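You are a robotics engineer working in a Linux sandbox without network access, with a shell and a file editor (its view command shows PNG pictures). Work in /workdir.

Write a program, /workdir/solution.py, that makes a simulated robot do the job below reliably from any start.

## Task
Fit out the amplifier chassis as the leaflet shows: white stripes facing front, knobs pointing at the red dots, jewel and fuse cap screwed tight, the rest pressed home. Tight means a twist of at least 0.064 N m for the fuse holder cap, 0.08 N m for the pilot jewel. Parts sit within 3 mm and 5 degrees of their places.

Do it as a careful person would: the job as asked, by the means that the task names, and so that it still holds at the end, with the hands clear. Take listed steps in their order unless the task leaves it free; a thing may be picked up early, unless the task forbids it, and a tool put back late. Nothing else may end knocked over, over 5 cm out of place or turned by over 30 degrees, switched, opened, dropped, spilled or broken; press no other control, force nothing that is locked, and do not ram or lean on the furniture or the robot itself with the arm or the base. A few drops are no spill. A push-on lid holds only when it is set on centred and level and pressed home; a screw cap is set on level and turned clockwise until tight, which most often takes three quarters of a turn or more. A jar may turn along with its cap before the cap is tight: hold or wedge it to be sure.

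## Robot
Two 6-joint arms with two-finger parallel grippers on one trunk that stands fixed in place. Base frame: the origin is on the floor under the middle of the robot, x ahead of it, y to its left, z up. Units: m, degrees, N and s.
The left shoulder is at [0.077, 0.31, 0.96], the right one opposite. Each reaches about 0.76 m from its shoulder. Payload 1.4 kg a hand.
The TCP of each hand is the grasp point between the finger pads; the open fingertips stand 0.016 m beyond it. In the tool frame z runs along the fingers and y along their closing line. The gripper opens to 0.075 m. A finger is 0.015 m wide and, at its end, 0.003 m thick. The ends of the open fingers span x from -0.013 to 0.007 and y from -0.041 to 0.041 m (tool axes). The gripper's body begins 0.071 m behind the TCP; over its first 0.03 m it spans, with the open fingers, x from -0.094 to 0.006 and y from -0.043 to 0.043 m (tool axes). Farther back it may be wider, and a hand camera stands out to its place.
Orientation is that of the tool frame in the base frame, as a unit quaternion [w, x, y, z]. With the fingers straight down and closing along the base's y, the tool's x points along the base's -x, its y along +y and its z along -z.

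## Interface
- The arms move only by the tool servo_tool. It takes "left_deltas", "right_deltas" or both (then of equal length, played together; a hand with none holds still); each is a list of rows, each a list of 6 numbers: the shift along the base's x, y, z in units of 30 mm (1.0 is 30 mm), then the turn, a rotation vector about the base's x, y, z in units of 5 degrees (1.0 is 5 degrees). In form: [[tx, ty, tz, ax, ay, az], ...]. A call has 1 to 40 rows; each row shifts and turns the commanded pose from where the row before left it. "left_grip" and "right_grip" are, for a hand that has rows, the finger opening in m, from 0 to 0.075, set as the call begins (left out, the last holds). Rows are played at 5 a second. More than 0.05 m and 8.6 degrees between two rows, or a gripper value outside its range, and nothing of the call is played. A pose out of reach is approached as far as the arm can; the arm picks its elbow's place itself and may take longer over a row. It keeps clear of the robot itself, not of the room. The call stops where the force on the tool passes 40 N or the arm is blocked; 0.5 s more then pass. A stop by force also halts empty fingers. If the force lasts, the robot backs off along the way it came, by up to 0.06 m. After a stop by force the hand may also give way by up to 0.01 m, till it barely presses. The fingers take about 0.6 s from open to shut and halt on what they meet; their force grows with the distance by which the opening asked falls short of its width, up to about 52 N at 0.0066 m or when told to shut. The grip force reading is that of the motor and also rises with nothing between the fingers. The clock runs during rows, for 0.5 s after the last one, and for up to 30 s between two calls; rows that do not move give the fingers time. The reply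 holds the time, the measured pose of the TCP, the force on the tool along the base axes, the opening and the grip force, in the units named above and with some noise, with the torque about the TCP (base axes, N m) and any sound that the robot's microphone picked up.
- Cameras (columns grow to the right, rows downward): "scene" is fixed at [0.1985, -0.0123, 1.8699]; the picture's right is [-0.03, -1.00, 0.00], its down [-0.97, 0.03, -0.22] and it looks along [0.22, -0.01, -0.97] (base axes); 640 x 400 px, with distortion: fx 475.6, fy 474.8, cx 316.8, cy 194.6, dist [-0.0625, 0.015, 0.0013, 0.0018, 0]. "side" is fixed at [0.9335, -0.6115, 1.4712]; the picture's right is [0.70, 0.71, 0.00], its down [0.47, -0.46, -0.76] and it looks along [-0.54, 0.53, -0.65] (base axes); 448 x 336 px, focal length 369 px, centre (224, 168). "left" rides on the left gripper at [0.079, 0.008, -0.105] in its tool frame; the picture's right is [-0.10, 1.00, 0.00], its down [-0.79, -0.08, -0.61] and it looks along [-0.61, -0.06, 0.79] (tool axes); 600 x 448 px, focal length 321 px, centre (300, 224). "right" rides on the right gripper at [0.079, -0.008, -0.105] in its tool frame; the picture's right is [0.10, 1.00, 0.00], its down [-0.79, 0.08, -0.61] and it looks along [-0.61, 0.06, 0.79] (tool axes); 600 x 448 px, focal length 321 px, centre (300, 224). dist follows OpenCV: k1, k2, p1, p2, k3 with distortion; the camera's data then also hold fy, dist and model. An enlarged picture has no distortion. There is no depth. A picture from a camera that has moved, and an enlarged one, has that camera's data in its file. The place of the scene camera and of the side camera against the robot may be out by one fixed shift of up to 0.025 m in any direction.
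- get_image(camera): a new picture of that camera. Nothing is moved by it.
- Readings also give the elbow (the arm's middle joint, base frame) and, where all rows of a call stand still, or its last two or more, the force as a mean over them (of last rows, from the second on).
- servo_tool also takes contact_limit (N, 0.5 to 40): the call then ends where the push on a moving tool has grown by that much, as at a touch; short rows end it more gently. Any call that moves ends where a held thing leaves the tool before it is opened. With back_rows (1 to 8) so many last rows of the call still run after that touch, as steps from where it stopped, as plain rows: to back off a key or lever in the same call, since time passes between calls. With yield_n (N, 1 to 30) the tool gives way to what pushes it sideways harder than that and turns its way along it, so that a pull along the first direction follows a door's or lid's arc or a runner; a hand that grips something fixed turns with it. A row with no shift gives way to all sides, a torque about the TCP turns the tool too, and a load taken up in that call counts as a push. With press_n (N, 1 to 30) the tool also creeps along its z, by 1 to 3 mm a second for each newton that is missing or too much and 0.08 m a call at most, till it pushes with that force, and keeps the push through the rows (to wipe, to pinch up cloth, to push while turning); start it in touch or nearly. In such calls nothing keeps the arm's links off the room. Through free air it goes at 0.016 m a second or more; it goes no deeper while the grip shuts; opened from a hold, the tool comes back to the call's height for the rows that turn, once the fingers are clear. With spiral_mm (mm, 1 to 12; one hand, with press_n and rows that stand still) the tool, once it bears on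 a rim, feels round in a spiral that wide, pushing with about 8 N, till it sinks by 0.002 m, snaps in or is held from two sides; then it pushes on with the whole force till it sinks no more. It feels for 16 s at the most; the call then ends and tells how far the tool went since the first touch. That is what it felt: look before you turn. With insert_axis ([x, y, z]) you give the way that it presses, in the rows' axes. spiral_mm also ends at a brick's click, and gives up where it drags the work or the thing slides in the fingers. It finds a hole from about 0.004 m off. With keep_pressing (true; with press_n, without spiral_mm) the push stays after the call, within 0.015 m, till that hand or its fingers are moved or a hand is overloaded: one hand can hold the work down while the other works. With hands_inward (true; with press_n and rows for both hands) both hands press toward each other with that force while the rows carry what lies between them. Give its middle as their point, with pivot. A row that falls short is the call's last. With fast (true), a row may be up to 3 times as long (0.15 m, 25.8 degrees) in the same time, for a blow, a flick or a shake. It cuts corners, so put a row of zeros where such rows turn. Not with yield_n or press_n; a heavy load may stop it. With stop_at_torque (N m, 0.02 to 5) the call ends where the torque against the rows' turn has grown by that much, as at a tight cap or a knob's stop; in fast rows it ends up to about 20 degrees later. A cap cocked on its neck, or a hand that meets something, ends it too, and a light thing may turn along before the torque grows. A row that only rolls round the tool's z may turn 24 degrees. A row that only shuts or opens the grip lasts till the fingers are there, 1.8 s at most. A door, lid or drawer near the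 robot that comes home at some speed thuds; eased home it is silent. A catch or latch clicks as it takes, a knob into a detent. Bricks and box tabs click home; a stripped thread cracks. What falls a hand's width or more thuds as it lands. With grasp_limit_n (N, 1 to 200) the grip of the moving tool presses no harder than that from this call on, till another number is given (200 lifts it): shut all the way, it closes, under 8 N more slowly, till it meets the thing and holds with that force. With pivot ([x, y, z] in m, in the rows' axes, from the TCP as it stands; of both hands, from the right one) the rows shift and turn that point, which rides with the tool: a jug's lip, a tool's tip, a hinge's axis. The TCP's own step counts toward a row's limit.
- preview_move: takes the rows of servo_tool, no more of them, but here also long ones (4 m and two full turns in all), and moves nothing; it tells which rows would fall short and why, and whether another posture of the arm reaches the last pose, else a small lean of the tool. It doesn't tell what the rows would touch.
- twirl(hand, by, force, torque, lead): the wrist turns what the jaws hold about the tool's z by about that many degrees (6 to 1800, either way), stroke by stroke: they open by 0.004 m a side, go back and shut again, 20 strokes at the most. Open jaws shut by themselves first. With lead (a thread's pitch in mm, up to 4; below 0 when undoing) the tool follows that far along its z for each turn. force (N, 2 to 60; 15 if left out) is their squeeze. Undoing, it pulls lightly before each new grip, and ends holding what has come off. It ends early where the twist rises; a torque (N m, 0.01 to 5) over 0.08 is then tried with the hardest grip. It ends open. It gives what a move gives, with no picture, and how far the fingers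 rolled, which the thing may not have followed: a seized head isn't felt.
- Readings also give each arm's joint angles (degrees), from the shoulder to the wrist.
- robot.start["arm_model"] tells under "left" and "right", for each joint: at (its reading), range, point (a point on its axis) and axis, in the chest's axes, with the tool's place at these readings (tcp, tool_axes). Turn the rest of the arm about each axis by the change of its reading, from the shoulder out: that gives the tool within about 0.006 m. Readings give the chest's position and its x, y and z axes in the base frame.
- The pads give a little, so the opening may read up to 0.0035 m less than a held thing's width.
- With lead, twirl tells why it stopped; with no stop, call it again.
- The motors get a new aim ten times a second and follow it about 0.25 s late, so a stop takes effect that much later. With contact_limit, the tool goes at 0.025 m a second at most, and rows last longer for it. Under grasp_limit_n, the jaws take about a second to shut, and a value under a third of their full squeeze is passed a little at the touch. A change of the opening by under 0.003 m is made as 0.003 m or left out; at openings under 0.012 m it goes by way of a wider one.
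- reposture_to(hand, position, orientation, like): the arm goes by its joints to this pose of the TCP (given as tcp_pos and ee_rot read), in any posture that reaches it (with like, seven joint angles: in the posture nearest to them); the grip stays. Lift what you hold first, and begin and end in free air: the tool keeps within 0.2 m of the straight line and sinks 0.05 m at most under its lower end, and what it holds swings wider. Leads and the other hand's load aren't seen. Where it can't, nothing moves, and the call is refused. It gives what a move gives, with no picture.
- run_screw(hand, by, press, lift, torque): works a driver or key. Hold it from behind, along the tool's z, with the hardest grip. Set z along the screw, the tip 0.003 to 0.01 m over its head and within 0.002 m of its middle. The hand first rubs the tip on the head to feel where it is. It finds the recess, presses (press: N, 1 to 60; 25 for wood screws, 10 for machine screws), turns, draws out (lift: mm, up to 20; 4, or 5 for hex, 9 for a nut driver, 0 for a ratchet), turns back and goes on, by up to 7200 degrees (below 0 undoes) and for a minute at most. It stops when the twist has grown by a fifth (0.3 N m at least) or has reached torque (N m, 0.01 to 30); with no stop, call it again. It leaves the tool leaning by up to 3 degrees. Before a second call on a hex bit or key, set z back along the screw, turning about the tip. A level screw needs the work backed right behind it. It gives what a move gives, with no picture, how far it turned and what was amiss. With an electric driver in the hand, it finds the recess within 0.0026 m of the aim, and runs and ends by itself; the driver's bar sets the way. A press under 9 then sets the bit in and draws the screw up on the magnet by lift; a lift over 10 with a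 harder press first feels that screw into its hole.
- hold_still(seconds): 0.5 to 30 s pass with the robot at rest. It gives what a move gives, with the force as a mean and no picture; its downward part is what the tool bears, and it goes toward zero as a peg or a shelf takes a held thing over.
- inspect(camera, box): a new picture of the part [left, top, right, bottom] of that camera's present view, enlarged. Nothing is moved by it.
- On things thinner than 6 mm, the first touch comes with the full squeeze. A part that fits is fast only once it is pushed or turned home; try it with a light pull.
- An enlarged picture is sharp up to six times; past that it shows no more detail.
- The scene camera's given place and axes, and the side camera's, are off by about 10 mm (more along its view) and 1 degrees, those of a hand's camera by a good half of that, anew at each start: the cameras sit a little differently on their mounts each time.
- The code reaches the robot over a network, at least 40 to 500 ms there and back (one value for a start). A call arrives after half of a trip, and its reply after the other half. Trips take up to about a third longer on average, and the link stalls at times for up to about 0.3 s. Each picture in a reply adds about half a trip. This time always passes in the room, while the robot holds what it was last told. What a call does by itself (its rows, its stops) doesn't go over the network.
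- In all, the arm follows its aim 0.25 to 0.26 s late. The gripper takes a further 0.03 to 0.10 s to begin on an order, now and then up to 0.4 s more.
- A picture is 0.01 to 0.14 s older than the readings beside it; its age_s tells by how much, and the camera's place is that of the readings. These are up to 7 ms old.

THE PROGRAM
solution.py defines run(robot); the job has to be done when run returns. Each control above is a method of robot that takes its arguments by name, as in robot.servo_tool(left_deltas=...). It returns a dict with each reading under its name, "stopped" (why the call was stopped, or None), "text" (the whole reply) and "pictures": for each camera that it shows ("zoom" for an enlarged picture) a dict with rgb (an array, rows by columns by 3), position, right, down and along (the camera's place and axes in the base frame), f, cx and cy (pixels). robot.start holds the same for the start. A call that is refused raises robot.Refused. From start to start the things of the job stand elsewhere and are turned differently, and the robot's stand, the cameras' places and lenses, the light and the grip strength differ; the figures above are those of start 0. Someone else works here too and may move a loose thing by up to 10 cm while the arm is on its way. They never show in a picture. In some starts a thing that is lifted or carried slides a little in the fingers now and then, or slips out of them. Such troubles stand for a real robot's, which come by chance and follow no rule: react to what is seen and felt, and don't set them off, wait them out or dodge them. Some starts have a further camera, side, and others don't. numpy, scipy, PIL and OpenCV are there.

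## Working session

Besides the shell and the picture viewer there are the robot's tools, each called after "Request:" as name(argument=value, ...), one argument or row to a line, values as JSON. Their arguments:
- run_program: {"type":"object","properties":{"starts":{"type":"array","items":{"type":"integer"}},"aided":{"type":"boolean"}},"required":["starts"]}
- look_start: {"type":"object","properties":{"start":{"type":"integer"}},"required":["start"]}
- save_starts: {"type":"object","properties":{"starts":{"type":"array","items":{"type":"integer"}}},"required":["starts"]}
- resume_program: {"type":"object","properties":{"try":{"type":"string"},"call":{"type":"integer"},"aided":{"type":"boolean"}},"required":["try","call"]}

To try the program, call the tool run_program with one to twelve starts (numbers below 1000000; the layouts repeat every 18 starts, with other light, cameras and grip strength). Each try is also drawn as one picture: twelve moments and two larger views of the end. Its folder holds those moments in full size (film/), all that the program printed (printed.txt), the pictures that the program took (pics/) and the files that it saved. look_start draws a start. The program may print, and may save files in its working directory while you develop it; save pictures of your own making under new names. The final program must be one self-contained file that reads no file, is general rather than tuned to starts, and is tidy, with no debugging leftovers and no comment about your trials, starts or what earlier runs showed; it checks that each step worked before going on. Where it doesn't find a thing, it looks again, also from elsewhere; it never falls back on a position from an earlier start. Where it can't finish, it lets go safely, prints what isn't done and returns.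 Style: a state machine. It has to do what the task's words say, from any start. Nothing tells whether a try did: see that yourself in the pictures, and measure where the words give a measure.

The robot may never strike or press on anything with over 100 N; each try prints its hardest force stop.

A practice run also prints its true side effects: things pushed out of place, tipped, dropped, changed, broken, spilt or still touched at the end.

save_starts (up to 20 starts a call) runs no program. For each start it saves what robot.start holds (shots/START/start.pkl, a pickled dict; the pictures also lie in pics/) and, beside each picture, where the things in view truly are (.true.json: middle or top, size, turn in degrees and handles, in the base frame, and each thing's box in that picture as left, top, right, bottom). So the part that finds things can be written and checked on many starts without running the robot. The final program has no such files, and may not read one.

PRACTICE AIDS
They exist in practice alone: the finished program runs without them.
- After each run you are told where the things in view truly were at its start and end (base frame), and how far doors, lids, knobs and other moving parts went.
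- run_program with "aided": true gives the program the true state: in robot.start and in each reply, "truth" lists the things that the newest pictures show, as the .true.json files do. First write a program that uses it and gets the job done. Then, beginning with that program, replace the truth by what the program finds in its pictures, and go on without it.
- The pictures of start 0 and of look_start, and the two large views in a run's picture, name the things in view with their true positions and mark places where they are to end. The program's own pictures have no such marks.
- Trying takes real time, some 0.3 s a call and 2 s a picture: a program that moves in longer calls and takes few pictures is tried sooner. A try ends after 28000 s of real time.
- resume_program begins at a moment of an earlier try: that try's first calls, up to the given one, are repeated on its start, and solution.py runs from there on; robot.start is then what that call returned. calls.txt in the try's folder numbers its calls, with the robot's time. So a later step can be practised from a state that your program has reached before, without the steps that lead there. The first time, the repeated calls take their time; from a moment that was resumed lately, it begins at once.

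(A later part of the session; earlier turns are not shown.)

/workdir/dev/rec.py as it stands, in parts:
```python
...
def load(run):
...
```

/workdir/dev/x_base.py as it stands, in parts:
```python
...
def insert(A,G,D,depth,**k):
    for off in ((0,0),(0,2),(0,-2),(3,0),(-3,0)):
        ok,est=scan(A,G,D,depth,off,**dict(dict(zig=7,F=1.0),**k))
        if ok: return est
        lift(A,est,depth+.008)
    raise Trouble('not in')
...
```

```bash
cd /workdir; cat dev/rec.py | cut -c1-220; cat src/45_sight.py
```

```text
import sys,pickle,os,glob
sys.path.insert(0,'/workdir/dev')
from sol import *
import sol
np.set_printoptions(precision=3,suppress=True,linewidth=170)
def load(run):
    out=[]
    with open(f'/workdir/runs/{run}/records.pkl','rb') as f:
        while True:
            try: r=pickle.load(f)
            except EOFError: break
            r['run']=run; r['K']=KINDS[r['kind']]
            if 'solids' in r: r['solids']=[Solid(*s) for s in r['solids']]
            out.append(r)
    return out
import functools
@functools.cache
def names(run):
    calls=[int(l.split()[0]) for l in open(f'/workdir/runs/{run}/calls.txt') if 'inspect' in l]
    return dict(zip(calls,sorted(glob.glob(f'/workdir/runs/{run}/pics/*_zoom.png'),key=lambda p:int(os.path.basename(p).split('_')[0]))))
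def view_of(r,p):
    t=p['tag']; d=f'/workdir/runs/{r["run"]}/'
    path=d+t if isinstance(t,str) else names(r['run'])[t]
    return View(cv2.imread(path)[...,::-1].copy(),p['focal'],p['centre'],p['pose'])
def pictures(r): return [Picture(view_of(r,p),p['white'],p['balls']) for p in r['pics']]
def draw(view,kind,pose,scale=1,color=(0,255,0),img=None,solids=()):
    if img is None: img=cv2.resize(view.rgb,None,fx=scale,fy=scale,interpolation=cv2.INTER_CUBIC)
    if pose is not None:
        L=Look(Picture(view,np.array([200,200,200.])),kind,pose)
        for u,v in (view.project(carry(pose,L.points))+.5)*scale-.5: cv2.circle(img,(int(round(u)),int(round(v))),1,color,-1)
    for s in solids:
        pts=s.corners()
        for u,v in (view.project(pts)+.5)*scale-.5:
            if abs(u)<5000 and abs(v)<5000: cv2.circle(img,(int(round(u)),int(round(v))),1,(255,255,0),-1)
    return img
def upright_img(view,img):
    return img[::-1,::-1] if view.pose[2,1]>0 else img
def montage(imgs,cols,w=600,h=448,path='/workdir/dev/v/a.png'):
    rows=(len(imgs)+cols-1)//cols; M=np.zeros((rows*h,cols*w,3),np.uint8)
    for i,im in enumerate(imgs):
        s=min(w/im.shape[1],h/im.shape[0]); im=cv2.resize(np.ascontiguousarray(im),None,fx=s,fy=s,interpolation=cv2.INTER_AREA)
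        M[i//cols*h:i//cols*h+im.shape[0],i%cols*w:i%cols*w+im.shape[1]]=im[:h,:w]
    cv2.imwrite(path,M[...,::-1])
if __name__=='__main__':
    run=sys.argv[1]; ns=[int(x) for x in sys.argv[2:]]
    R=load(run)
    if not ns:
        print([(r['name'],r['n']) for r in R if r['name'] in('held','seated','seen')]); sys.exit()
    imgs=[]
    for r in R:
        if r['n'] in ns and r['name']!='refit':
            for p in r['pics']:
                v=view_of(r,p); im=draw(v,r['K'],r['match'] and r['match']['pose'],solids=FITTINGS[2:])
                im=np.ascontiguousarray(upright_img(v,im)); cv2.putText(im,f"{r['name']} {r['n']}",(5,20),0,.6,(255,255,0),2); imgs.append(im)
    montage(imgs,min(3,len(imgs)))
# ---------------------------------------------------------------------------------------------
# Finding parts in pictures
# ---------------------------------------------------------------------------------------------

def hidden(points, eye, solids, balls=()):
    """Which of the points the solids or the balls hide from the eye."""
    rays = unit(eye - points)
    probes = points[:, None] + rays[:, None] * 1.5 * MM * 1.18 ** np.arange(30)[:, None]
    blocked = clearance(np.concatenate([probes, 0 * probes[..., :1]], -1), solids, 0) < -.4 * MM
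    if len(balls):
        toward = balls[:, :3] - points[:, None]
        ahead = np.clip((toward * rays[:, None]).sum(-1), 0, length(eye - points)[:, None] - .04)
        blocked |= (length(toward - ahead[..., None] * rays[:, None]) < balls[:, 3] + 1.5 * MM).any(1)
    return blocked


class Picture:
    """A view, prepared for matching: its edges, and the odds of each material against the bare ground."""

    def __init__(self, view, white, balls=()):
        self.view, self.balls, self.maps = view, balls, {}
        self.white = white  #DEV
        self.shown = cv2.erode(view.rgb.any(-1).astype(np.uint8), np.ones((5, 5), np.uint8)).astype(np.float32)
        logs = np.log(cv2.GaussianBlur(view.rgb.astype(np.float32), (0, 0), .8) / np.float32(white) + .05)
        self.colours = logs @ np.float32([[1 / 3, 1, 0], [1 / 3, -1, 1], [1 / 3, 0, -1]])
        slopes = cv2.Sobel(self.colours, -1, 1, 0, scale=1 / 8) + 1j * cv2.Sobel(self.colours, -1, 0, 1, scale=1 / 8)
        doubled = (slopes ** 2).sum(-1)
        doubled *= self.shown / (np.abs(doubled) + np.float32(.03 ** 2))
        self.edges = np.dstack([doubled.real, doubled.imag])
        plate = np.full_like(self.shown, .01)
        view.paint(plate, PLATE.top(), .6)
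        self.ground = sum(share * self.density(name) for name, share in GROUND.items()) + plate * self.density("plate") + .05

    def density(self, name):
        mean, spread, _ = map(np.float32, MATERIALS[name])
        return (1 + (((self.colours - mean) / spread) ** 2).sum(-1) / 6) ** -4.5 / np.float32(14 * spread.prod())

    def edge_map(self, blur):
        if blur not in self.maps:
            sharp = cv2.GaussianBlur(self.edges, (0, 0), blur)
            self.maps[blur] = (sharp - cv2.GaussianBlur(sharp, (0, 0), 2.5 * blur)) * (1 + .6 * blur)
        return self.maps[blur]

    def odds(self, name):
        if name not in self.maps:
            share = MATERIALS[name][2]
            self.maps[name] = np.clip(np.log(share + (1 - share) * self.density(name) / self.ground), -2, 2) * self.shown / 2
        return self.maps[name]

    def read(self, image, points):
        pixels = self.view.project(points).astype(np.float32)
        return cv2.remap(image, pixels, None, cv2.INTER_LINEAR)


class Look:
    """What a picture should show of a part near some pose: stretches of edge and patches of material."""

    def __init__(self, picture, kind, pose, solids=None, patches=150):
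        self.picture, view = picture, picture.view
        eye = carry(invert(pose), view.eye)
        self.scale = view.focal / max(view.depth(kind.middle(pose)), .03)

        areas = np.maximum((kind.faces[:, 3:6] * unit(eye - kind.faces[:, :3])).sum(1), 0)
        chosen = np.searchsorted(np.cumsum(areas), (np.arange(patches) + .5) * areas.sum() / patches)
        faces = kind.faces[chosen]
        rays = unit(eye - kind.edges[:, :3])
        one, other = (kind.edges[:, 6:9] * rays).sum(1) > 0, (kind.edges[:, 9:12] * rays).sum(1) > 0
        edges = kind.edges[(one != other) | (one & (kind.edges[:, 12] > 0))]

        points = np.vstack([faces[:, :3], edges[:, :3]])
        outer = ~hidden(points, eye, kind.opaque)
        placed = carry(pose, points)
        pixels = view.project(placed)
        seen = outer & view.shows(pixels, 2) & (picture.read(picture.shown, placed[None])[0] > .9)
        if solids is not None:
            seen[seen] = ~hidden(placed[seen], view.eye, solids, picture.balls)
        self.share = seen[:patches].sum() / max(outer[:patches].sum(), 1)
        faces, self.patch = faces[seen[:patches]], areas.sum() / patches
        normals, rays = unit(faces[:, 3:6]), unit(eye - faces[:, :3])
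        mirrors_ground = (2 * (normals * rays).sum(1)[:, None] * normals - rays) @ pose[2, :3] < 0
        self.faces = faces[~mirrors_ground | (faces[:, 6] != NAMES.index("silver"))]
        edges = edges[seen[patches:]]
        spans = (view.project(carry(pose, edges[:, :3] + edges[:, 3:6])) - pixels[patches:][seen[patches:]]) @ (1, 1j)
        weights = -spans ** 2 / np.maximum(np.abs(spans), 1e-6) / self.scale
        self.points, self.weights = edges[:, :3], np.c_[weights.real, weights.imag]
        self.span, self.area = np.abs(weights).sum(), len(faces) * self.patch

    def edge_support(self, poses, blur):
        """The length of the part's edges that the picture bears out, at each of these poses."""
        if not len(self.points):
            return np.zeros(len(poses))
        image = self.picture.edge_map(2 ** int(np.clip(np.log2(blur * self.scale) + .5, 0, 3)))
        return np.einsum("nmk,mk->n", self.picture.read(image, carry(poses, self.points)), self.weights)

    def colour_support(self, poses):
        """The area of the part that has the right colours, less that which has wrong ones."""
        support = np.zeros(len(poses))
        for material in np.unique(self.faces[:, 6]):
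            points = carry(poses, self.faces[self.faces[:, 6] == material, :3])
            support += self.picture.read(self.picture.odds(NAMES[int(material)]), points).sum(1)
        return support * self.patch


@dataclass
class Match:
    """A fitted pose, with how well edges and colours agree (up to about 1) and how much was in sight."""
    pose: np.ndarray
    score: float
    edges: float
    colours: float
    share: float


def fit(kind, guess, spread, pictures, solids=(), rest=None, colour=100.0, rounds=4):
    """The pose near the guess that suits the pictures best.

    Each row of `spread` is a shift and a turn about the part's middle by which the guess may be off.
    `rest`, if given, lowers poses onto what lies under them.
    """
    random = np.random.default_rng(0)
    spread, middle = np.asarray(spread, float), shift(z=kind.length / 2)
    mean, root = np.zeros(len(spread)), np.eye(len(spread))

    def poses(draws):
        moved = advance(guess @ middle, draws @ spread) @ invert(middle)
        return rest(moved) if rest else moved

    for stage in range(rounds):
        looks = [Look(picture, kind, poses(mean[None])[0], solids) for picture in pictures]
        for _ in range(3):
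            draws = mean + np.vstack([0 * mean, random.normal(size=(150 if stage else 600, len(mean))) @ root])
            tried = poses(draws)
            blur = .3 * np.sqrt(carry(tried, [(0, 0, 0), (0, 0, kind.length)])[..., :2].var(0).sum() / 4)
            scores = sum(look.edge_support(tried, blur) + colour * look.colour_support(tried) for look in looks)
            scores -= 2 * MM * (draws ** 2).sum(1) + (2.5 * kind.middle(tried)[:, 2] if rest else 0)
            best = draws[np.argsort(-scores)[:20]]
            mean = best[:3].mean(0)
            root = np.linalg.cholesky(.8 * (best - mean).T @ (best - mean) / len(best) + .2 * root.T @ root).T
    return judge(kind, poses(mean[None])[0], pictures, solids, colour)


def judge(kind, pose, pictures, solids=(), colour=100.0, blur=.3 * MM):
    looks = [Look(picture, kind, pose, solids) for picture in pictures]
    edges = sum(look.edge_support(pose[None], blur)[0] for look in looks)
    colours = sum(look.colour_support(pose[None])[0] for look in looks)
    return Match(pose, edges + colour * colours, edges / max(sum(look.span for look in looks), 1e-6),
                 colours / max(sum(look.area for look in looks), 1e-9), max(look.share for look in looks))


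def upright(pose):
    return abs(pose[2, 2]) > .9


def level(points, floors):
    """The height of what lies under each point: the table or one of these boxes."""
    heights = np.full(points.shape[:-1], TABLE)
    for floor in floors:
        over = (np.abs((points - floor.pose[:3, 3]) @ floor.pose[:3, :2]) < floor.half[:2] - 1.5 * MM).all(-1)
        heights[over] = np.maximum(heights[over], floor.pose[2, 3] + floor.half[2])
    return heights


def lowered(kind, poses, floors):
    """The poses, lowered or raised till the part touches what lies under it."""
    axis = poses[..., None, None, :3, 2]
    across = unit(np.cross(axis, (1e-6, 0, 1)))
    angles = np.array([-50, -25, 0, 25, 50])[:, None] * DEG
    under = np.cos(angles) * np.cross(axis, across) + np.sin(angles) * across
    points = poses[..., None, None, :3, 3] + axis * kind.profile[:, None, :1] + under * kind.profile[:, None, 1:]
    return shift(z=(level(points, floors) - points[..., 2]).max((-1, -2))) @ poses


def freedom(kind, pose, distance, angle):
    """The ways in which a resting part may be off a pose, for `fit`."""
    rows = [(distance, 0, 0, 0, 0, 0), (0, distance, 0, 0, 0, 0)]
    if not upright(pose):
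        rows.append((0, 0, 0, *unit(np.cross(pose[:3, 2], UP)) * angle * (1.3 if kind is SHIELD else .2)))
    if not upright(pose) or kind is KNOB:
        rows.append((0, 0, 0, 0, 0, angle))
    return rows


def rough_scores(kind, poses, picture, bare):
    """Colour support of many poses at once, where the mask `bare` is set, regardless of what hides what."""
    areas = length(kind.faces[:, 3:6])
    faces = kind.faces[np.searchsorted(np.cumsum(areas), (np.arange(144) + .5) * areas.sum() / 144)]
    rays = unit(carry(invert(poses), picture.view.eye))
    scores = np.zeros(len(poses))
    for material in np.unique(faces[:, 6]):
        own = faces[faces[:, 6] == material]
        odds = picture.read(cv2.blur(picture.odds(NAMES[int(material)]) * bare, (3, 3)), carry(poses, own[:, :3]))
        scores += (odds * np.maximum(rays @ unit(own[:, 3:6]).T, 0)).sum(1)
    return scores


def stances(kind, step=15):
    """The ways in which a part can come to rest, at all headings that make a difference."""
    yaws = turn(2, np.arange(0, 360, step) * DEG)
    if kind is KNOB:
        return np.concatenate(yaws @ turn(0, [0, KNOB_TILT, -KNOB_TILT, np.pi])[:, None])
    return np.concatenate([yaws[:1], yaws @ turn(1, 90 * DEG)])


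def candidates(kind, picture, bare, floors):
    """Resting poses of a part that the picture suggests, the likeliest first."""
    view, (material, height) = picture.view, kind.mark
    scale = view.focal / view.depth(view.on_level(view.size / 2, TABLE))
    marks = cv2.GaussianBlur(np.maximum(picture.odds(material), 0) * bare, (0, 0), .5 * kind.radius * scale)
    step = max(1, round(.3 * kind.radius * scale))
    coarse = marks[::step, ::step]
    order = np.argsort(-coarse.ravel())[:320]
    pixels = step * np.c_[order % coarse.shape[1], order // coarse.shape[1]][coarse.ravel()[order] > .08]
    if not len(pixels):
        return
    poses = []
    for stance in stances(kind):
        rise = max(stance[2, 2] * height * MM, kind.radius)
        ground = level(view.on_level(pixels, TRAY + rise), floors)
        spots = view.on_level(pixels, ground[:, None] + rise)
        poses.append(shift(*spots.T) @ stance @ shift(z=-height * MM))
    poses = np.concatenate(poses)
    poses = poses[np.argsort(-rough_scores(kind, poses, picture, bare))[:4000]]
    middles = kind.middle(poses)
    while len(poses):
        yield poses[0]
        turned = (np.abs(poses[:, :3, 2] @ poses[0, :3, 2]) < .7) & (kind is not KNOB)
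        others = turned | (length(middles - middles[0]) > max(kind.length / 2, 1.5 * kind.radius))
        poses, middles = poses[others], middles[others]


def fit_resting(kind, guess, pictures, solids, floors):
    """Fits a part that stands or lies on something, trying it also the other ways round."""
    def rest(poses):
        return lowered(kind, poses, floors)

    def fitted(pose):
        return fit(kind, pose, freedom(kind, pose, 4 * MM, 10 * DEG), pictures, solids, rest)

    matches = [fitted(guess)]
    if kind is KNOB:
        poses = rest(shift(*kind.middle(matches[0].pose)) @ stances(kind, 20) @ shift(z=-kind.length / 2))
        for alike in np.split(poses, 4):
            matches.append(fitted(max(alike, key=lambda pose: judge(kind, pose, pictures, solids, blur=MM).score)))
    elif kind is SHIELD or not upright(guess):
        matches.append(fitted(kind.flipped(matches[0].pose)))
    matches.sort(key=lambda match: -match.score)
    return matches[kind is SHIELD and not upright(guess) and wrong_way_round(matches[0].pose, pictures, solids)]


def wall(pose, eye, radius, heights, angles):
    """A grid of points on the wall of a part, at angles from where that faces the eye; and those angles in its frame."""
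    x, y, _ = carry(invert(pose), eye)
    angles = np.arctan2(y, x) + angles
    points = np.broadcast_arrays(radius * np.cos(angles), radius * np.sin(angles), heights[:, None])
    return carry(pose, np.stack(points, -1)), angles


def wrong_way_round(pose, pictures, solids):
    """Whether the bead that runs round a shield near its open end shows at the other end instead."""
    evidence = 0
    for picture in pictures:
        view = picture.view
        points = wall(pose, view.eye, SHIELD.radius, np.linspace(0, SHIELD.length, 125), np.linspace(-50, 50, 21) * DEG)[0]
        grey = np.log(picture.read(cv2.GaussianBlur(view.rgb.mean(-1, np.float32), (0, 0), .7), points) + 10)
        ripples = np.abs(grey[:-6] + grey[6:] - 2 * grey[3:-3])
        beads = points[[18, -19]]
        seen = view.shows(view.project(beads), 8) & ~hidden(beads.reshape(-1, 3), view.eye, solids, picture.balls).reshape(2, -1)
        seen = seen.all(0) & (abs(unit(view.eye - SHIELD.middle(pose)) @ pose[:3, 2]) < .93)
        if seen.sum() > 8:
            foot, top = (np.median(rows[11:22, seen].max(0)) + .02 for rows in (ripples, ripples[::-1]))
            evidence += np.log(top / foot)
    trace(f"  bead {-evidence:.1f}") if len(pictures) > 1 else 0  #DEV
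    return bool(evidence > .6)


def stripe_turn(kind, pose, picture, solids):
    """The turn about its axis that a part has beyond its pose, going by its white stripe; None if that does not show."""
    foot, top, radius = MM * np.array(STRIPES[kind])
    step = .5 * DEG
    points, angles = wall(pose, picture.view.eye, radius, np.linspace(foot, top, 15), np.arange(-160, 161) * step)
    whiteness = np.median(np.log(picture.read(picture.view.rgb, points).min(-1) + 8.0), 0)
    rise, width = whiteness[10:] - whiteness[:-10], round(STRIPE_WIDTH / radius / step)
    response = np.minimum(rise[:-width], -rise[width:])
    response[hidden(points[7], picture.view.eye, solids, picture.balls)[5 + width // 2:][:len(response)]] = 0
    places = np.arange(len(response))
    weights = np.maximum(response - .5 * response.max(), 0) * (np.abs(places - np.argmax(response)) < 12)
    trace(f"  stripe {response.max():.2f} at {(np.argmax(response) + 5 + width / 2 - 160) / 2:.1f}")  #DEV
    if response.max() < .4:
        return None
    return wrap(angles[0] + (np.average(places, weights=weights) + 5 + width / 2) * step - np.pi)
```

```bash
cd /workdir; ls runs/034_start101/*.jpg | head -3; python3 - <<'E'
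import cv2,glob
f=sorted(glob.glob('/workdir/runs/034_start101/map*.jpg'),key=lambda p:int(p.split('map')[1][:-4]))
a=cv2.imread(f[0]); print(a.shape); cv2.imwrite('/workdir/dev/v/a.png',a)
E
sed -n 250,275p runs/034_start101/trace.txt | cut -c1-170; sed -n 1,98p src/40_parts.py | cut -c1-170 | head -120
```

```text
runs/034_start101/map161.jpg
runs/034_start101/map283.jpg
runs/034_start101/map302.jpg
(460, 1240, 3)
  seen power tube [-280.8 -373.8  -42.3] ax [ 1.    0.02 -0.05] e0.06 c0.21 s1.00 moved [ 0.  -0.1 -0.1] 1d ERR [-340.8 -361.8  -88.3] tilt 93/0 yaw -90.0
== look_around power tube #284 t=488
  search power tube none
== choose power tube #286 t=500
== look_around power tube #286 t=500
  search power tube [-193.  -111.4  -42. ] ax [-0.87  0.5  -0.  ] e0.19 c0.90 s0.35 ERR [-253.   -99.4  -88. ] tilt 90/0 yaw -90.0
  refit power tube [-193.5 -110.9  -41.8] ax [-0.86  0.5   0.01] e0.09 c1.00 s0.36 moved [-0.5  0.5  0.3] 1d ERR [-253.5  -98.9  -87.8] tilt 90/0 yaw -90.0
  seen power tube [-193.5 -110.9  -41.7] ax [-0.86  0.51  0.01] e0.11 c0.99 s0.35 moved [-0. -0.  0.] 1d ERR [-253.5  -98.9  -87.7] tilt 89/0 yaw -90.0
== choose power tube #291 t=514
plan power tube [-193. -111.  -42.] right slant 56 tool [-5.  0. 69.] roll 0.00 start 0.22 total 0.94 direct
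== pick power tube #291 t=514
  refit power tube [-193.6 -110.9  -41.9] ax [-0.86  0.51  0.  ] e0.03 c-0.23 s1.00 moved [-0.1 -0.1 -0.1] 0d ERR [-253.6  -98.9  -87.9] tilt 90/0 yaw -90.0
  seen power tube [-193.9 -110.7  -41.7] ax [-0.86  0.5  -0.01] e0.01 c-0.67 s1.00 moved [-0.3  0.3  0.1] 1d ERR [-253.9  -98.7  -87.7] tilt 90/0 yaw -90.0
== survey power tube #293 t=519
  drift 64 [[0.1, 0.1], [0.1, 0.0]]
  search power tube [-263.7 -368.1  -29.7] ax [ 1.   -0.06  0.06] e0.12 c0.40 s0.91 ERR [-323.7 -356.1  -75.7] tilt 86/0 yaw -90.0
== choose power tube #302 t=528
  refit power tube [-264.4 -367.7  -29.8] ax [ 0.99 -0.09  0.06] e0.07 c0.27 s1.00 moved [-0.7  0.4 -0.1] 2d ERR [-324.4 -355.7  -75.8] tilt 86/0 yaw -90.0
  seen power tube [-264.4 -367.6  -29.7] ax [ 1.   -0.06  0.06] e0.08 c0.29 s1.00 moved [0.  0.1 0. ] 1d ERR [-324.4 -355.6  -75.7] tilt 87/0 yaw -90.0
== look_around power tube #303 t=528
  search power tube none
== choose power tube #305 t=541
== look_around power tube #305 t=541
  search power tube [-194.8 -110.7  -42. ] ax [ 0.82 -0.58  0.  ] e0.19 c0.97 s0.34 ERR [-254.8  -98.7  -88. ] tilt 90/0 yaw -90.0
  refit power tube [-194.2 -110.9  -42.1] ax [-0.86  0.52 -0.01] e0.09 c1.00 s0.34 moved [ 0.5 -0.2 -0.2] 179d ERR [-254.2  -98.9  -88.1] tilt 91/0 yaw -90.0
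  seen power tube [-194.3 -110.8  -42.3] ax [-0.86  0.52 -0.01] e0.09 c1.00 s0.33 moved [-0.1  0.  -0.1] 0d ERR [-254.3  -98.8  -88.3] tilt 91/0 yaw -90.0
# ---------------------------------------------------------------------------------------------
# The parts: what they look like. A part's frame has its origin in the middle of its foot and z
# along its axis; its stripe faces -x, and a knob points along x.
# ---------------------------------------------------------------------------------------------

# Colours against that of the top plate, as logarithms: brightness, red over green and green over
# blue, each with its spread; last, the share of the pixels that show the surroundings instead.
MATERIALS = {
    "table": ((-.27, .15, .25), (.11, .04, .05), 0),
    "shaded table": ((-.55, .19, .32), (.22, .05, .06), 0),
    "tray": ((-.35, -.16, -.16), (.11, .04, .035), .1),
    "shaded tray": ((-.6, -.18, -.16), (.2, .04, .04), 0),
    "plate": ((-.1, 0, .01), (.18, .025, .03), 0),
    "black": ((-1.45, -.02, -.02), (.35, .1, .1), .1),
    "brown": ((-.9, .46, .28), (.35, .11, .13), .1),
    "blue": ((-.9, -.45, -.56), (.3, .14, .15), .1),
    "red": ((-.95, 1.2, -.07), (.3, .35, .07), .1),
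    "wine": ((-1.15, .72, -.04), (.35, .2, .07), .1),
    "glossy wine": ((-.7, .45, -.04), (.55, .35, .07), .2),
    "white": ((-.03, 0, -.04), (.2, .035, .04), .1),
    "silver": ((-.1, -.01, -.04), (.3, .06, .08), .3),
    "chrome": ((-.7, .06, .05), (.5, .1, .14), .4),
    "anode": ((-.95, .03, .02), (.35, .05, .06), .15),
    "glass": ((-1, .08, .12), (.35, .1, .14), .4),
}
GROUND = {"table": .3, "shaded table": .2, "tray": .2, "shaded tray": .15}
NAMES = list(MATERIALS)
CIRCLE = np.exp(2j * np.pi * np.arange(32) / 32)


def polygon(half, step=3.0):
    """Points round a polygon, as complex numbers, from the corners of its left half."""
    corners = [complex(x, y) for x, y in half] + [complex(x, -y) for x, y in reversed(half)]
    return np.concatenate([np.linspace(a, b, int(np.ceil(abs(b - a) / step)), endpoint=False)
                           for a, b in zip(corners, corners[1:] + corners[:1])])


def loft(*rows, section=CIRCLE, step=3.0):
    """Faces and edges of a body; each row (height, radius, material) in millimetres ends one band.

    A face is its middle, its normal times its area, and its material. An edge is its middle, its
    span, the normals on its two sides, whether it always shows, and its material.
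    """
    rings, materials, seams = [(rows[0][0], 0)], [], []
    for z, radius, material in [*rows, (rows[-1][0], 0, rows[-1][2])]:
        count = int(np.ceil(np.hypot(z - rings[-1][0], radius - rings[-1][1]) / step))
        rings += list(np.linspace(rings[-1], (z, radius), count + 1)[1:])
        materials += [NAMES.index(material.rstrip("|"))] * count
        seams += [material] * count
    heights, radii = np.array(rings).T[..., None]
    here = MM * np.stack(np.broadcast_arrays(radii * section.real, radii * section.imag, heights), -1)
    beside = np.roll(here, -1, 1)
    areas = np.cross(beside[1:] - here[:-1], here[1:] - beside[:-1]) / 2
    normals = unit(areas)
    materials = np.broadcast_to(np.array(materials)[:, None, None], areas.shape[:2] + (1,))
    faces = np.concatenate([(here[1:] + here[:-1] + beside[1:] + beside[:-1]) / 4, areas, materials], -1)
    edges = []
    seams = (np.array(seams[1:]) != np.array(seams[:-1]))[:, None, None]
    for start, end, one, other, seam, material in [
            (here[:-1], here[1:], normals, np.roll(normals, 1, 1), False, materials),
            (here[1:-1], beside[1:-1], normals[1:], normals[:-1], seams, materials[1:])]:
        sharp = seam | ((one * other).sum(-1, keepdims=True) < .8)
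        edges.append(np.concatenate([(start + end) / 2, end - start, one, other, sharp, material], -1).reshape(-1, 14))
    edges = np.vstack(edges)
    return faces.reshape(-1, 7), edges[edges[:, 13] != NAMES.index("anode")]


def disc(z, radius):
    """A thin mica disc in a tube: only its rim shows."""
    return np.zeros((0, 7)), loft((z, radius, "white"), (z + .1, 0, "white"), step=99)[1]


class Kind:
    """A kind of part, in millimetres.

    `bodies` are what it looks like, `bulk` and `opaque` cylinders (foot, top, radius) that it fills and
    that can't be seen through, `mark` its most telling material and where that is, and `holds` the
    heights at which it can be gripped, with its width there.
    """

    def __init__(self, name, bodies, bulk, opaque, mark, holds):
        self.name, self.mark, self.holds = name, mark, MM * np.array(holds)
        self.faces, self.edges = (np.vstack(arrays) for arrays in zip(*bodies))
        self.length, self.radius = MM * bulk[-1][1], MM * max(radius for *_, radius in bulk)
        self.bulk, self.opaque = ([Solid.cylinder(np.eye(4), MM * radius, MM * foot, MM * top) for foot, top, radius in rows]
                                  for rows in (bulk, opaque))
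        self.profile = MM * np.array([(z, radius) for foot, top, radius in bulk
                                      for z in np.linspace(foot, top, 2 + int(top - foot) // 4)])

    def solids(self, pose):
        return [solid.moved(pose) for solid in self.bulk]

    @property
    def balls(self):
        """Balls that fill the part."""
        heights = np.linspace(.6 * self.radius, self.length - .6 * self.radius, 1 + int(self.length / self.radius))
        return np.array([(0, 0, z, 1.15 * self.radius) for z in heights])
```

```bash
cd /workdir; python3 - <<'E'
import cv2,glob,numpy as np
f=sorted(glob.glob('/workdir/runs/034_start101/map*.jpg'),key=lambda p:int(p.split('map')[1][:-4]))
a=cv2.imread(f[0]); b=cv2.imread('/workdir/runs/034_start101/map283.jpg'); cv2.imwrite('/workdir/dev/v/a.png',np.vstack([a,b]))
E
grep search runs/034_start101/trace.txt | head -18 | cut -c1-150
```

```text
  search can capacitor [-82.1 350.4 -12. ] ax [0. 0. 1.] e0.29 c0.91 s1.00 ERR [-0.1  0.4  0. ] tilt 0/0 yaw -90.0
  search rectifier tube [ -1.5 351.1   1.5] ax [0. 0. 1.] e0.19 c0.63 s1.00 ERR [ 0.5  1.1 -1.5] tilt 0/0 yaw -90.0
  search power tube [ 87.8 263.1 -42.2] ax [-0.13 -0.99 -0.02] e0.32 c0.68 s1.00 ERR [1.8 0.1 0.8] tilt 91/92 yaw 180.0
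  search power tube [-279.4 -372.   -42.4] ax [ 0.99 -0.11 -0.04] e0.15 c0.59 s0.75 ERR [-197.4 -632.   -35.4] tilt 92/0 yaw -90.0
  search tube shield [  74.  -258.   -41.9] ax [0.99 0.08 0.08] e0.30 c0.69 s1.00 ERR [ 2.  -0.   3.1] tilt 85/90 yaw -86.0
  search tube shield [  80.9 -307.3  -43.9] ax [-0.68  0.73 -0.02] e0.20 c0.65 s1.00 ERR [ 0.9 -0.3  0.1] tilt 91/90 yaw -138.0
  search tube shield [-81.7 262.7 -11. ] ax [ 0.  0. -1.] e0.22 c0.34 s1.00 ERR [-153.7  520.7   34. ] tilt 180/90 yaw -86.0
  search pilot jewel [-196.4 -332.4  -29.8] ax [-0.98  0.17  0.01] e0.40 c0.70 s1.00 ERR [-0.4  2.6  1.2] tilt 89/95 yaw -115.0
  search pointer knob [ -61.4 -305.3  -33. ] ax [0. 0. 1.] e0.21 c0.94 s1.00 ERR [-1.4 -0.3  0. ] tilt 0/0 yaw -90.0
  search pointer knob [ -61.6 -245.7  -33. ] ax [0. 0. 1.] e0.20 c0.93 s1.00 ERR [-1.6 -0.7  0. ] tilt 0/0 yaw -90.0
  search pointer knob [ -61.  -348.8  -33. ] ax [0. 0. 1.] e0.16 c0.94 s1.00 ERR [ -1.  -43.8   0. ] tilt 0/0 yaw -90.0
  search preamp tube [-201.6  413.2  -47.6] ax [ 0.98  0.18 -0.  ] e0.42 c0.61 s1.00 ERR [ 0.4 -0.8  0.4] tilt 90/90 yaw 100.0
  search preamp tube [-46.9 426.5 -47.6] ax [-0.69 -0.72  0.  ] e0.37 c0.50 s1.00 ERR [1.1 0.5 0.4] tilt 90/90 yaw -135.0
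  search preamp tube [-116.7  438.5  -47.4] ax [ 0.23  0.97 -0.01] e0.32 c0.46 s1.00 ERR [0.3 0.5 0.6] tilt 90/90 yaw 76.0
  search fuse holder cap [-181.3 -264.5  -32. ] ax [0. 0. 1.] e0.44 c0.90 s1.00 ERR [0.7 0.5 0. ] tilt 0/0 yaw -90.0
  search pilot bulb [-121.6 -324.5  -38. ] ax [0. 0. 1.] e0.58 c0.96 s0.91 ERR [0.4 0.5 0. ] tilt 0/0 yaw -90.0
  search mains fuse [-121.6 -244.5  -37. ] ax [0. 0. 1.] e0.57 c0.39 s0.84 ERR [0.4 0.5 0. ] tilt 0/0 yaw -90.0
  search power tube [-208.7  -53.3  -42. ] ax [ 0.01 -1.   -0.  ] e0.41 c0.61 s1.00 ERR [ 1.3 -0.3 -0. ] tilt 90/92 yaw -17.0
```

View /workdir/dev/v/a.png

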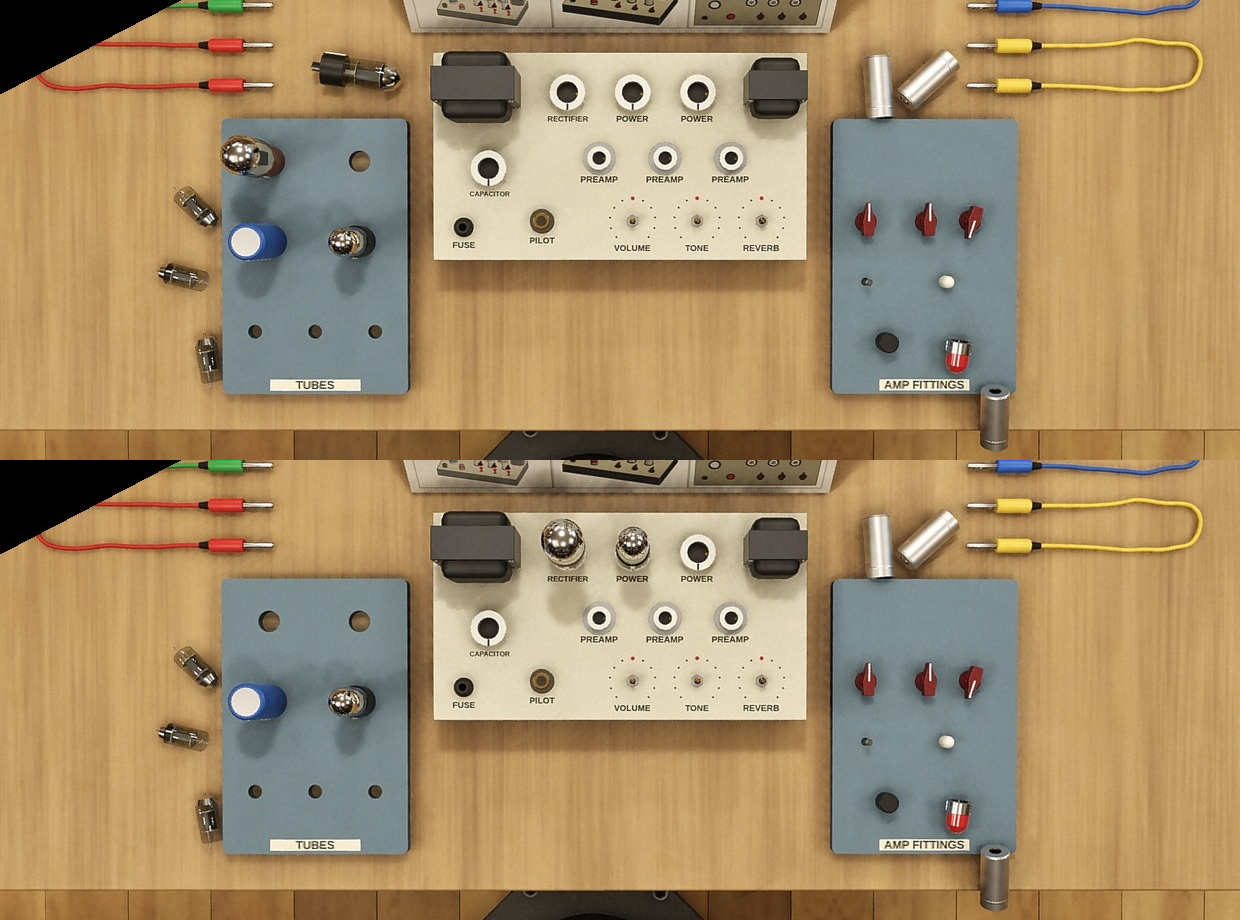

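```bash
cd /workdir; grep -n "== " runs/034_start102/trace.txt | awk '{print $2,$3,$5}' | tail -95 | head -30 | tr '\n' ';' | cut -c1-900; echo; n=$(grep -n '== seat preamp' runs/034_start102/trace.txt | sed -n 3p | cut -d: -f1); sed -n "$((n-12)),$((n+62))p" runs/034_start102/trace.txt | cut -c1-175
```

```text
pick preamp #320;seat preamp #330;fasten preamp #344;tick_off preamp #356;survey preamp #356;choose preamp #365;pick preamp #365;put_down preamp #373;survey preamp #381;choose preamp #390;pick preamp #391;seat preamp #400;fasten preamp #412;tick_off preamp #416;survey preamp #416;choose preamp #427;pick preamp #427;seat preamp #435;fasten preamp #455;inspect preamp #474;survey preamp #477;choose preamp #486;look_around preamp #486;choose preamp #488;look_around preamp #488;choose preamp #492;look_around preamp #492;choose preamp #496;look_around preamp #496;choose preamp #500;

== survey preamp tube #416 t=619
  drift 64 [[-0.0, -0.1], [0.2, -0.1]]
== choose preamp tube #427 t=631
plan preamp tube [-263.  302.  -48.] left slant 70 tool [-12.   0.  24.] roll -0.34 start 3.23 total 5.39 direct
== pick preamp tube #427 t=631
  refit preamp tube [-262.9  302.7  -47.6] ax [ 0.24  0.97 -0.  ] e0.21 c0.59 s1.00 moved [ 0.2  0.5 -0.1] 0d ERR [ 0.1 -0.3  0.4] tilt 90/90 yaw 77.0
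  seen preamp tube [-263.4  302.8  -46.4] ax [ 0.24  0.97 -0.01] e0.45 c0.56 s1.00 moved [-0.4  0.1  1.1] 1d ERR [-0.4 -0.2  1.6] tilt 91/90 yaw 77.0
    approach 36 off [-2.3  0.1 -1.1  0.3  0.1  0.3]
    approach 23 off [ 0.5  0.3 -0.1  0.1 -0.1 -0.2]
    approach 11 off [ 1.4 -0.3  0.4 -0.2  0.1  0.1]
    approach 0 off [ 0.3  0.5  1.2 -0.3  0.  -0.1]
  grip 19.9 of 20.6 off [ 0.3  0.5  1.3 -0.3  0.  -0.1]
== seat preamp tube #435 t=646
  bearings right 16 [ 0.1  0.1  0.2 -0.   0.   0. ]
  held preamp tube [  -4.6 -107.6   62.1] ax [-0.01  0.01  1.  ] e0.38 c0.58 s0.94 moved [ 0.2 -0.2  0.5] 1d ERR [-0.6  2.4 -0.9] tilt 1/2 yaw -167.0
    approach 13 off [-2.7 -1.   2.1 -0.2  0.2 -0.1]
    approach 7 off [-0.6 -0.6 -1.3  0.5  0.2 -0.2]
    approach 4 off [ 1.6 -0.7  0.7 -0.2 -0.4  0. ]
    rubbed [0. 0.] [ 0.8  0.1 -1.4]
    rubbed [-0.3  1.1] [ 1.4  1.4 -1.4]
    rubbed [-1.3 -0.8] [ 1.5  1.3 -1.5]
  felt [1.5 1.3 7.5]
    sink 1.5 N [1.7 0.7 7.4]
    sink 4 N [2.  0.5 5.3]
    sink 4 N [ 2.9 -0.   5.4]
    sink 8 N [ 1.8 -0.9  3.6]
  held preamp tube [  -0.  -106.8   32. ] ax [ 0.01 -0.01  1.  ] e0.24 c0.64 s0.93 moved [-0.1 -0.2  0. ] 1d ERR [-3.   0.2 -6. ] tilt 1/2 yaw -168.0
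== fasten preamp tube #455 t=692
  stroke 0 of 0 right slant 14 [-0.  0. 39.]
    approach 36 off [-1.2  1.6  1.   0.2 -0.1 -0.2]
    approach 23 off [ 0.3  1.5  2.   0.2 -0.2  0.5]
    approach 11 off [ 0.2  0.3  0.4 -0.1  0.2  0. ]
    approach 0 off [ 0.2 -0.1  1.  -0.  -0.2 -0.1]
  grip 19.9 of 20.6 off [ 0.1 -0.2  0.7 -0.1 -0.  -0.1]
  shove 16 lean [0. 0.] give [0.  5.9 3.3 3.8 7.6 0.2] room 11
    pressed z 5.2
  shove 21 lean [0. 0.] give [ 0.1  7.8  4.4  4.9 10.   0.2] room 11
    pressed z 3.7
  shove 26 lean [ 0.   -0.05] give [-0.4  9.7  5.5  6.9 11.   0.4] room 11
    pressed z 6.6
  shove 31 lean [ 0.05 -0.1 ] give [-1.2 11.5  6.5  7.1 11.   0.4] room 11
    pressed z 3.0
  shove 36 lean [ 0.05 -0.1 ] give [-1.4 13.3  7.5  8.2 12.7  0.5] room 11
    pressed z 8.9
  shove 41 lean [ 0.05 -0.1 ] give [-1.6 15.2  8.5  9.3 14.5  0.6] room 11
    stopped stopped in row 6 (right hand): the arm was blocked; the commanded pose is now the measured one
    pull rise 14.6
== inspect preamp tube #474 t=726
  bearings right 17 [ 0.1 -0.  -0.  -0.   0.   0. ]
  seated preamp tube [  -1.4 -105.8   32.1] ax [0.02 0.   1.  ] e0.09 c0.23 s1.00 moved [0.6 0.2 0.6] 1d ERR [-4.4  6.2 -5.9] tilt 1/0 yaw -167.0
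== survey preamp tube #477 t=730
  drift 63 [[-0.0, -0.1], [0.2, -0.1]]
  search preamp tube none
== choose preamp tube #486 t=736
== look_around preamp tube #486 t=736
  search preamp tube none
== choose preamp tube #488 t=747
== look_around preamp tube #488 t=747
  search preamp tube none
== choose preamp tube #492 t=760
== look_around preamp tube #492 t=760
  search preamp tube none
== choose preamp tube #496 t=772
== look_around preamp tube #496 t=772
  search preamp tube none
== choose preamp tube #500 t=784
== look_around preamp tube #500 t=784
  search preamp tube [-279.   298.4  -47.6] ax [ 0.03  1.   -0.  ] e0.15 c0.81 s1.00 ERR [-277.   278.4  -78.6] tilt 90/0 yaw 104.0
  refit preamp tube [-279.7  295.7  -47.5] ax [ 0.02  1.   -0.  ] e0.09 c0.88 s1.00 moved [-0.7 -2.7  0.1] 0d ERR [-277.7  275.7  -78.5] tilt 90/0 yaw 104.0
  seen preamp tube [-279.5  295.7  -47.3] ax [ 0.02  1.   -0.01] e0.09 c0.87 s1.00 moved [0.2 0.1 0.2] 0d ERR [-277.5  275.7  -78.3] tilt 90/0 yaw 104.0
== choose preamp tube #505 t=796
plan preamp tube [-280.  296.  -48.] left slant 63 tool [-5.  0. 41.] roll -0.17 start 0.53 total 1.45 direct
== pick preamp tube #505 t=796
  refit preamp tube [-286.   289.5  -47.3] ax [ 0.01 -1.    0.01] e0.08 c0.26 s1.00 moved [-6.3 -6.1  0.2] 179d ERR [-284.   269.5  -78.3] tilt 89/0 yaw 104.0
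  seen preamp tube [-285.9  289.4  -47.4] ax [ 0.01 -1.    0.02] e0.09 c-0.38 s1.00 moved [ 0.1 -0.1 -0.1] 1d ERR [-283.9  269.4  -78.4] tilt 89/0 yaw 104.0
```

```bash
cd /workdir/dev; cat f5.py re1.py data.py | cut -c1-240; sed -n 99,163p ../src/40_parts.py | cut -c1-200
```

```text
from f4 import *
from multiprocessing import Pool
cv2.setNumThreads(1)
K=float(sys.argv[1]) if sys.argv[1:] else .625
def one(n):
    s=survey(n); t0=time.process_time(); P=Picture(small(s['table'],K),s['white']); B=Bench(); B.find_trays(P); log=[]; stats=[]
    for part in B.parts:
        m=B.search(part,P); k=part.kind
        ts=[t for t in s['truth'] if t['name']==k.name]
        if m is None: log.append(f'  {n} MISSING {k.name} '+str([(round(o.score*1e3),int(o.edges*100),int(o.colours*100),int(o.share*100)) for o in B.options])); continue
        part.pose=m.pose
        if not ts: continue
        t=min(ts,key=lambda t:length(t['p']-k.middle(m.pose))); d=(k.middle(m.pose)-t['p'])*1e3; dt=np.degrees(np.arccos(m.pose[2,2]))-t['tilt']
        stats.append((k.name,m.score*1e3,m.edges,m.colours,*d,dt,True))
        if (length(d)>2.5 or abs(dt)>5) and not (k is KNOB and length(d)>30): log.append(f'  {n} {k.name} d={d.round(1)} dtilt={dt:.0f} (true {t["tilt"]}) s={m.score*1e3:.0f} e={m.edges:.2f} c={m.colours:.2f} sh={m.share:.2f}')
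    dt=time.process_time()-t0
    for k in KINDS.values():
        B.search(Part(k),P)
        for o in B.options:
            if o.share>.3: stats.append((k.name,o.score*1e3,o.edges,o.colours,0,0,0,0,False))
    return n,log,stats,dict(trays=B.trays,parts=[(p.kind.name,p.pose) for p in B.parts]),dt
if __name__=='__main__':
    R=Pool(2).map(one,STARTS,1)
    for r in R:
        for l in r[1]: print(l)
    print('time',np.mean([r[4] for r in R]))
    pickle.dump({r[0]:r[3] for r in R},open('bench.pkl','wb'))
    S=[x for r in R for x in r[2]]; pickle.dump(S,open('stats.pkl','wb'))
    for name in KINDS:
        T=np.array([x[1:8] for x in S if x[0]==name and x[8]]); F=np.array([x[1:8] for x in S if x[0]==name and not x[8]]).reshape(-1,7)
        q=lambda a,p:np.percentile(a,p).round(2) if len(a) else None
        print(f'{name:16} true s{q(T[:,0],[0,10,50]).round()} e{q(T[:,1],[0,10,50])} c{q(T[:,2],[0,10,50])} | false s{q(F[:,0],[50,100])} e{q(F[:,1],[50,100])} c{q(F[:,2],[50,100])}')
"replay of surveys: run, map names"
from rec import *
import time
def bench_at(R,n):
    B=Bench(); first=[r for r in R if r['name']=='search'][0]; B.first=pictures(first)[0]; B.find_trays(B.first)
    return B
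run='032_start44'; R=load(run)
B=bench_at(R,526); r=[r for r in R if r['n']==526 and r['name']=='search'][0]; P=pictures(r)[0]
B.parts=[Part(SHIELD,shift(-.21,-.15,TABLE),shift(.035,-.255,-.028))]
sol.trace=print
sol.record=lambda name,kind,g,m,p:print(name,m and ((kind.middle(m.pose)*1e3).round(1),m.pose[:3,2].round(2),round(m.edges,2),round(m.colours,2)),[((kind.middle(o.pose)*1e3).round(),o.pose[2,2].round(2),round(o.score*1e3),round(o.edges,2)) 
B.update(P)
B.parts[0].pose=None; B.update(P)
run='032_start42'; R=load(run)
B=bench_at(R,238); r=[r for r in R if r['n']==238 and r['name']=='search'][0]; P=pictures(r)[0]
B.parts=[Part(POWER,None,shift(-.1,.26,-.028))]
B.update(P); print(r['truth'])
for run in ('032_start42','032_start44'):
  for r in load(run):
    if r['name']=='held' and r['match']['edges']<.1:
        Ps=pictures(r)
        for slid in (0,HOVER/2,HOVER):
            m=fit(r['K'],shift(z=-slid)@r['guess'],r['spread'],Ps,r['solids'],colour=30,rounds=5); print(run,slid,round(m.edges,2),((r['K'].middle(m.pose)-r['truth']['p'])*1e3).round(1))
from ld import *
import time
STARTS=[0]+list(range(19,36))
def survey(n):
    s=load(f'/workdir/runs/007_start0/survey.pkl' if n==0 else f'/workdir/runs/02*_start{n}/survey.pkl')
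    s['yc']=yc=round(([t for t in s['truth'] if t['name']=='can capacitor'][0]['centre'][1]-.35)/.05)*.05
    for t in s['truth']: t['p']=np.array(t['centre'])-(.585,yc,.798)
    s['white']=white(s['table']); return s
PL=np.array([(x,y,0) for x in np.linspace(-.09,.02,12) for y in np.linspace(-.16,.16,30)])
def white(v):
    p=v.project(PL); p=p[v.shows(p)].astype(int); return np.median(v.rgb[p[:,1],p[:,0]],0)
def axes(yaw,tilt): return turn(2,yaw)@turn(1,tilt)
def draw(im,view,kind,pose,col=(0,255,0),solids=None,k=1):
    class P: pass
    p=Picture.__new__(Picture); p.view=view; p.balls=(); p.shown=np.ones(view.rgb.shape[:2],np.float32)
    l=Look(p,kind,pose,solids)
    for u in (view.project(carry(pose,l.points))+.5)*k-.5: cv2.circle(im,tuple((u*8).astype(int)),6,col,-1,cv2.LINE_AA,3)
    return im
def crop(view,p,r,size=300):
    u=view.project(p); h=r*view.focal/view.depth(p); k=size/(2*h)
    M=np.array([[k,0,size/2-k*u[0]],[0,k,size/2-k*u[1]]])
    return View(cv2.warpAffine(view.rgb,M,(size,size),flags=cv2.INTER_CUBIC),view.focal*k,k*(view.centre-u)+size/2,view.pose)
def tile(view,kind,pose,size=240,**k):
    v=crop(view,carry(pose,(0,0,kind.length/2)),kind.length/2+.012,size); return draw(bgr(v),v,kind,pose,**k)
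    def middle(self, pose):
        return carry(pose, (0, 0, self.length / 2))

    def flipped(self, pose):
        return pose @ shift(z=self.length) @ turn(1, np.pi)


RECTIFIER = Kind("rectifier tube", [
    loft((0, 4.2, "black"), (11, 4.2, "black"), (11, 15.8, "brown"), (33, 15.8, "brown"), (33, 14.3, "brown"),
         (47, 18.4, "glass"), (93, 18.4, "glass"), (102.5, 15, "chrome"), (107.5, 8, "chrome"), (109, 0, "chrome")),
    loft((46, 8, "anode"), (88, 8, "anode")), disc(45, 15.5), disc(89.3, 15.5),
], [(0, 11, 4.2), (11, 43, 16), (43, 99, 18.5), (99, 109, 13)], [(11, 33, 15.8), (46, 88, 7), (93, 102, 15)], ("brown", 22),
    [(22, 31.6), (58, 36.8), (70, 36.8), (83, 36.8)])
POWER = Kind("power tube", [
    loft((0, 4.2, "black"), (11, 4.2, "black"), (11, 15.8, "black"), (33, 15.8, "black"), (33, 14.2, "black"),
         (73.5, 14.2, "glass"), (83.5, 11.5, "chrome"), (88, 6, "chrome"), (89, 0, "chrome")),
    loft((46, 6.5, "anode"), (69, 6.5, "anode")), disc(45, 12), disc(69.7, 12),
], [(0, 11, 4.2), (11, 33, 16), (33, 80, 14.3), (80, 89, 10)], [(11, 33, 15.8), (46, 69, 6), (73.5, 83, 12)], ("black", 22),
    [(23, 31.6), (48, 28.4), (57, 28.4), (66, 28.4)])
PREAMP = Kind("preamp tube", [
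    loft((7, 8.5, "glass"), (9, 10.3, "glass"), (45, 10.3, "glass"), (51, 8, "chrome"), (54.3, 1.5, "chrome"),
         (57, 1.2, "glass")),
    loft((19.5, 4.8, "anode"), (37.5, 4.8, "anode")), disc(18.7, 8.5), disc(38.3, 8.5),
], [(0, 7, 4), (7, 50, 10.4), (50, 57, 4)], [(19.5, 37.5, 4.5), (45, 51, 8.5)], ("anode", 28.5),
    [(20, 20.6), (29, 20.6), (38, 20.6)])
SHIELD = Kind("tube shield", [
    loft((.2, 12, "anode"), (0, 13.4, "silver"), (8, 13.4, "silver"), (11, 13.4, "silver|"), (60.5, 13.4, "silver"),
         (62, 13.2, "silver|"), (62, 5, "silver"), (62, 0, "chrome")),
], [(0, 62, 13.5)], [(0, 62, 13.4)], ("silver", 31), [(12, 26.8), (26, 26.8), (40, 26.8), (52, 26.8)])
CAPACITOR = Kind("can capacitor", [
    loft((0, 4.2, "black"), (10, 4.2, "black"), (10, 17.4, "blue"), (77.8, 17.4, "blue"), (80, 15.7, "blue"),
         (80, 13.5, "blue"), (80, 0, "white")),
], [(0, 10, 4.2), (10, 80, 17.5)], [(10, 79, 17.2)], ("blue", 45), [(36, 34.8), (52, 34.8), (68, 34.8)])
BULB = Kind("pilot bulb", [
    loft((0, 4.5, "chrome"), (9, 4.5, "chrome"), (9, 6, "white"), (20, 6, "white"), (24, 4.4, "white"), (26, 1.5, "white")),
], [(0, 9, 4.5), (9, 26, 6)], [(9, 22, 5.5)], ("white", 18), [(15, 12), (17.5, 12), (20, 12)])
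FUSE = Kind("mains fuse", [
    loft((0, 3.1, "chrome"), (6, 3.1, "chrome"), (26.5, 3.1, "glass"), (32, 3.1, "chrome")),
], [(0, 32, 3.1)], [(26, 32, 3)], ("chrome", 29), [(16, 6.2), (23, 6.2), (26.5, 6.2), (29.5, 6.2)])
CAP = Kind("fuse holder cap", [
    loft((0, 9.7, "black"), (18.7, 9.7, "black"), (20, 8.6, "black")),
], [(0, 20, 9.5)], [(0, 19, 9.3)], ("black", 10), [(10, 19), (14, 19)])
JEWEL = Kind("pilot jewel", [
    loft((.2, 9, "black"), (0, 11.8, "chrome"), (12, 11.8, "chrome"), (12, 10.3, "chrome"), (24, 10.3, "red"),
         (29.5, 7.7, "red"), (31.5, 4, "red"), (32, 0, "red")),
], [(0, 12, 12), (12, 32, 10.3)], [(0, 12, 11.8), (12, 26, 9.5)], ("red", 21), [(8, 23.6), (11, 23.6), (20, 20.6)])
KNOB = Kind("pointer knob", [
    loft((0, 3, "black"), (0, 10.5, "wine"), (4, 10.5, "wine"), (4, 7, "wine"), (10.5, 7, "wine")),
    loft((5, 1, "wine"), (17.4, 1, "wine"), (17.4, 0, "glossy wine"), section=polygon([(18.7, .8), (0, 5.9), (-13.8, 4.7)])),
    loft((17.6, 1, "white"), (17.7, 1, "white"), section=polygon([(18.7, .85), (1, .85)])),
], [(0, 6.5, 10.5), (6.5, 18, 7)], [(0, 4, 10.5), (4, 10, 6.5), (10, 17, 4)], ("wine", 11), [(12, 14), (14, 14), (16, 14)])
TRAY_KIND = Kind("tray", [loft((15.9, 1, "tray"), (16, 1, "tray"), section=polygon([(137.5, 92.5), (-137.5, 92.5)], 8), step=.1)],
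                 [(0, 16, 1)], [], ("tray", 16), [])

# The heights between which a part's white stripe runs, and how far that is from its axis.
STRIPES = {RECTIFIER: (15, 30, 16.4), POWER: (15, 30, 16.4), CAPACITOR: (18, 68, 18)}
STRIPE_WIDTH = 4 * MM
THREADED = (CAP, JEWEL)
KEYED = (*STRIPES, KNOB)
SMALL = (BULB, FUSE, CAP, JEWEL, KNOB)
# The length of a knob's pointer, how far its middle is from the axis, and how far a knob on its side is tilted.
POINTER_LENGTH, POINTER_MIDDLE, KNOB_TILT = 33 * MM, 2.45 * MM, 108 * DEG
KINDS = {kind.name: kind for kind in (CAPACITOR, RECTIFIER, POWER, SHIELD, JEWEL, KNOB, PREAMP, CAP, BULB, FUSE)}  #DEV
```

```bash
cd /workdir; python3 - <<'E'
import sys; sys.path.insert(0,'dev')
from rec import *
R=load('034_start102'); print([(r['name'],r['n']) for r in R if 435<=r['n']<=477])
E
python3 dev/rec.py 034_start102 441 455 477 442 440 439
```

```text
[('held', 440), ('held', 453), ('seated', 477)]
```

```bash
cd /workdir; python3 dev/rec.py 034_start102 440 453 477
```

```text
(no output)
```

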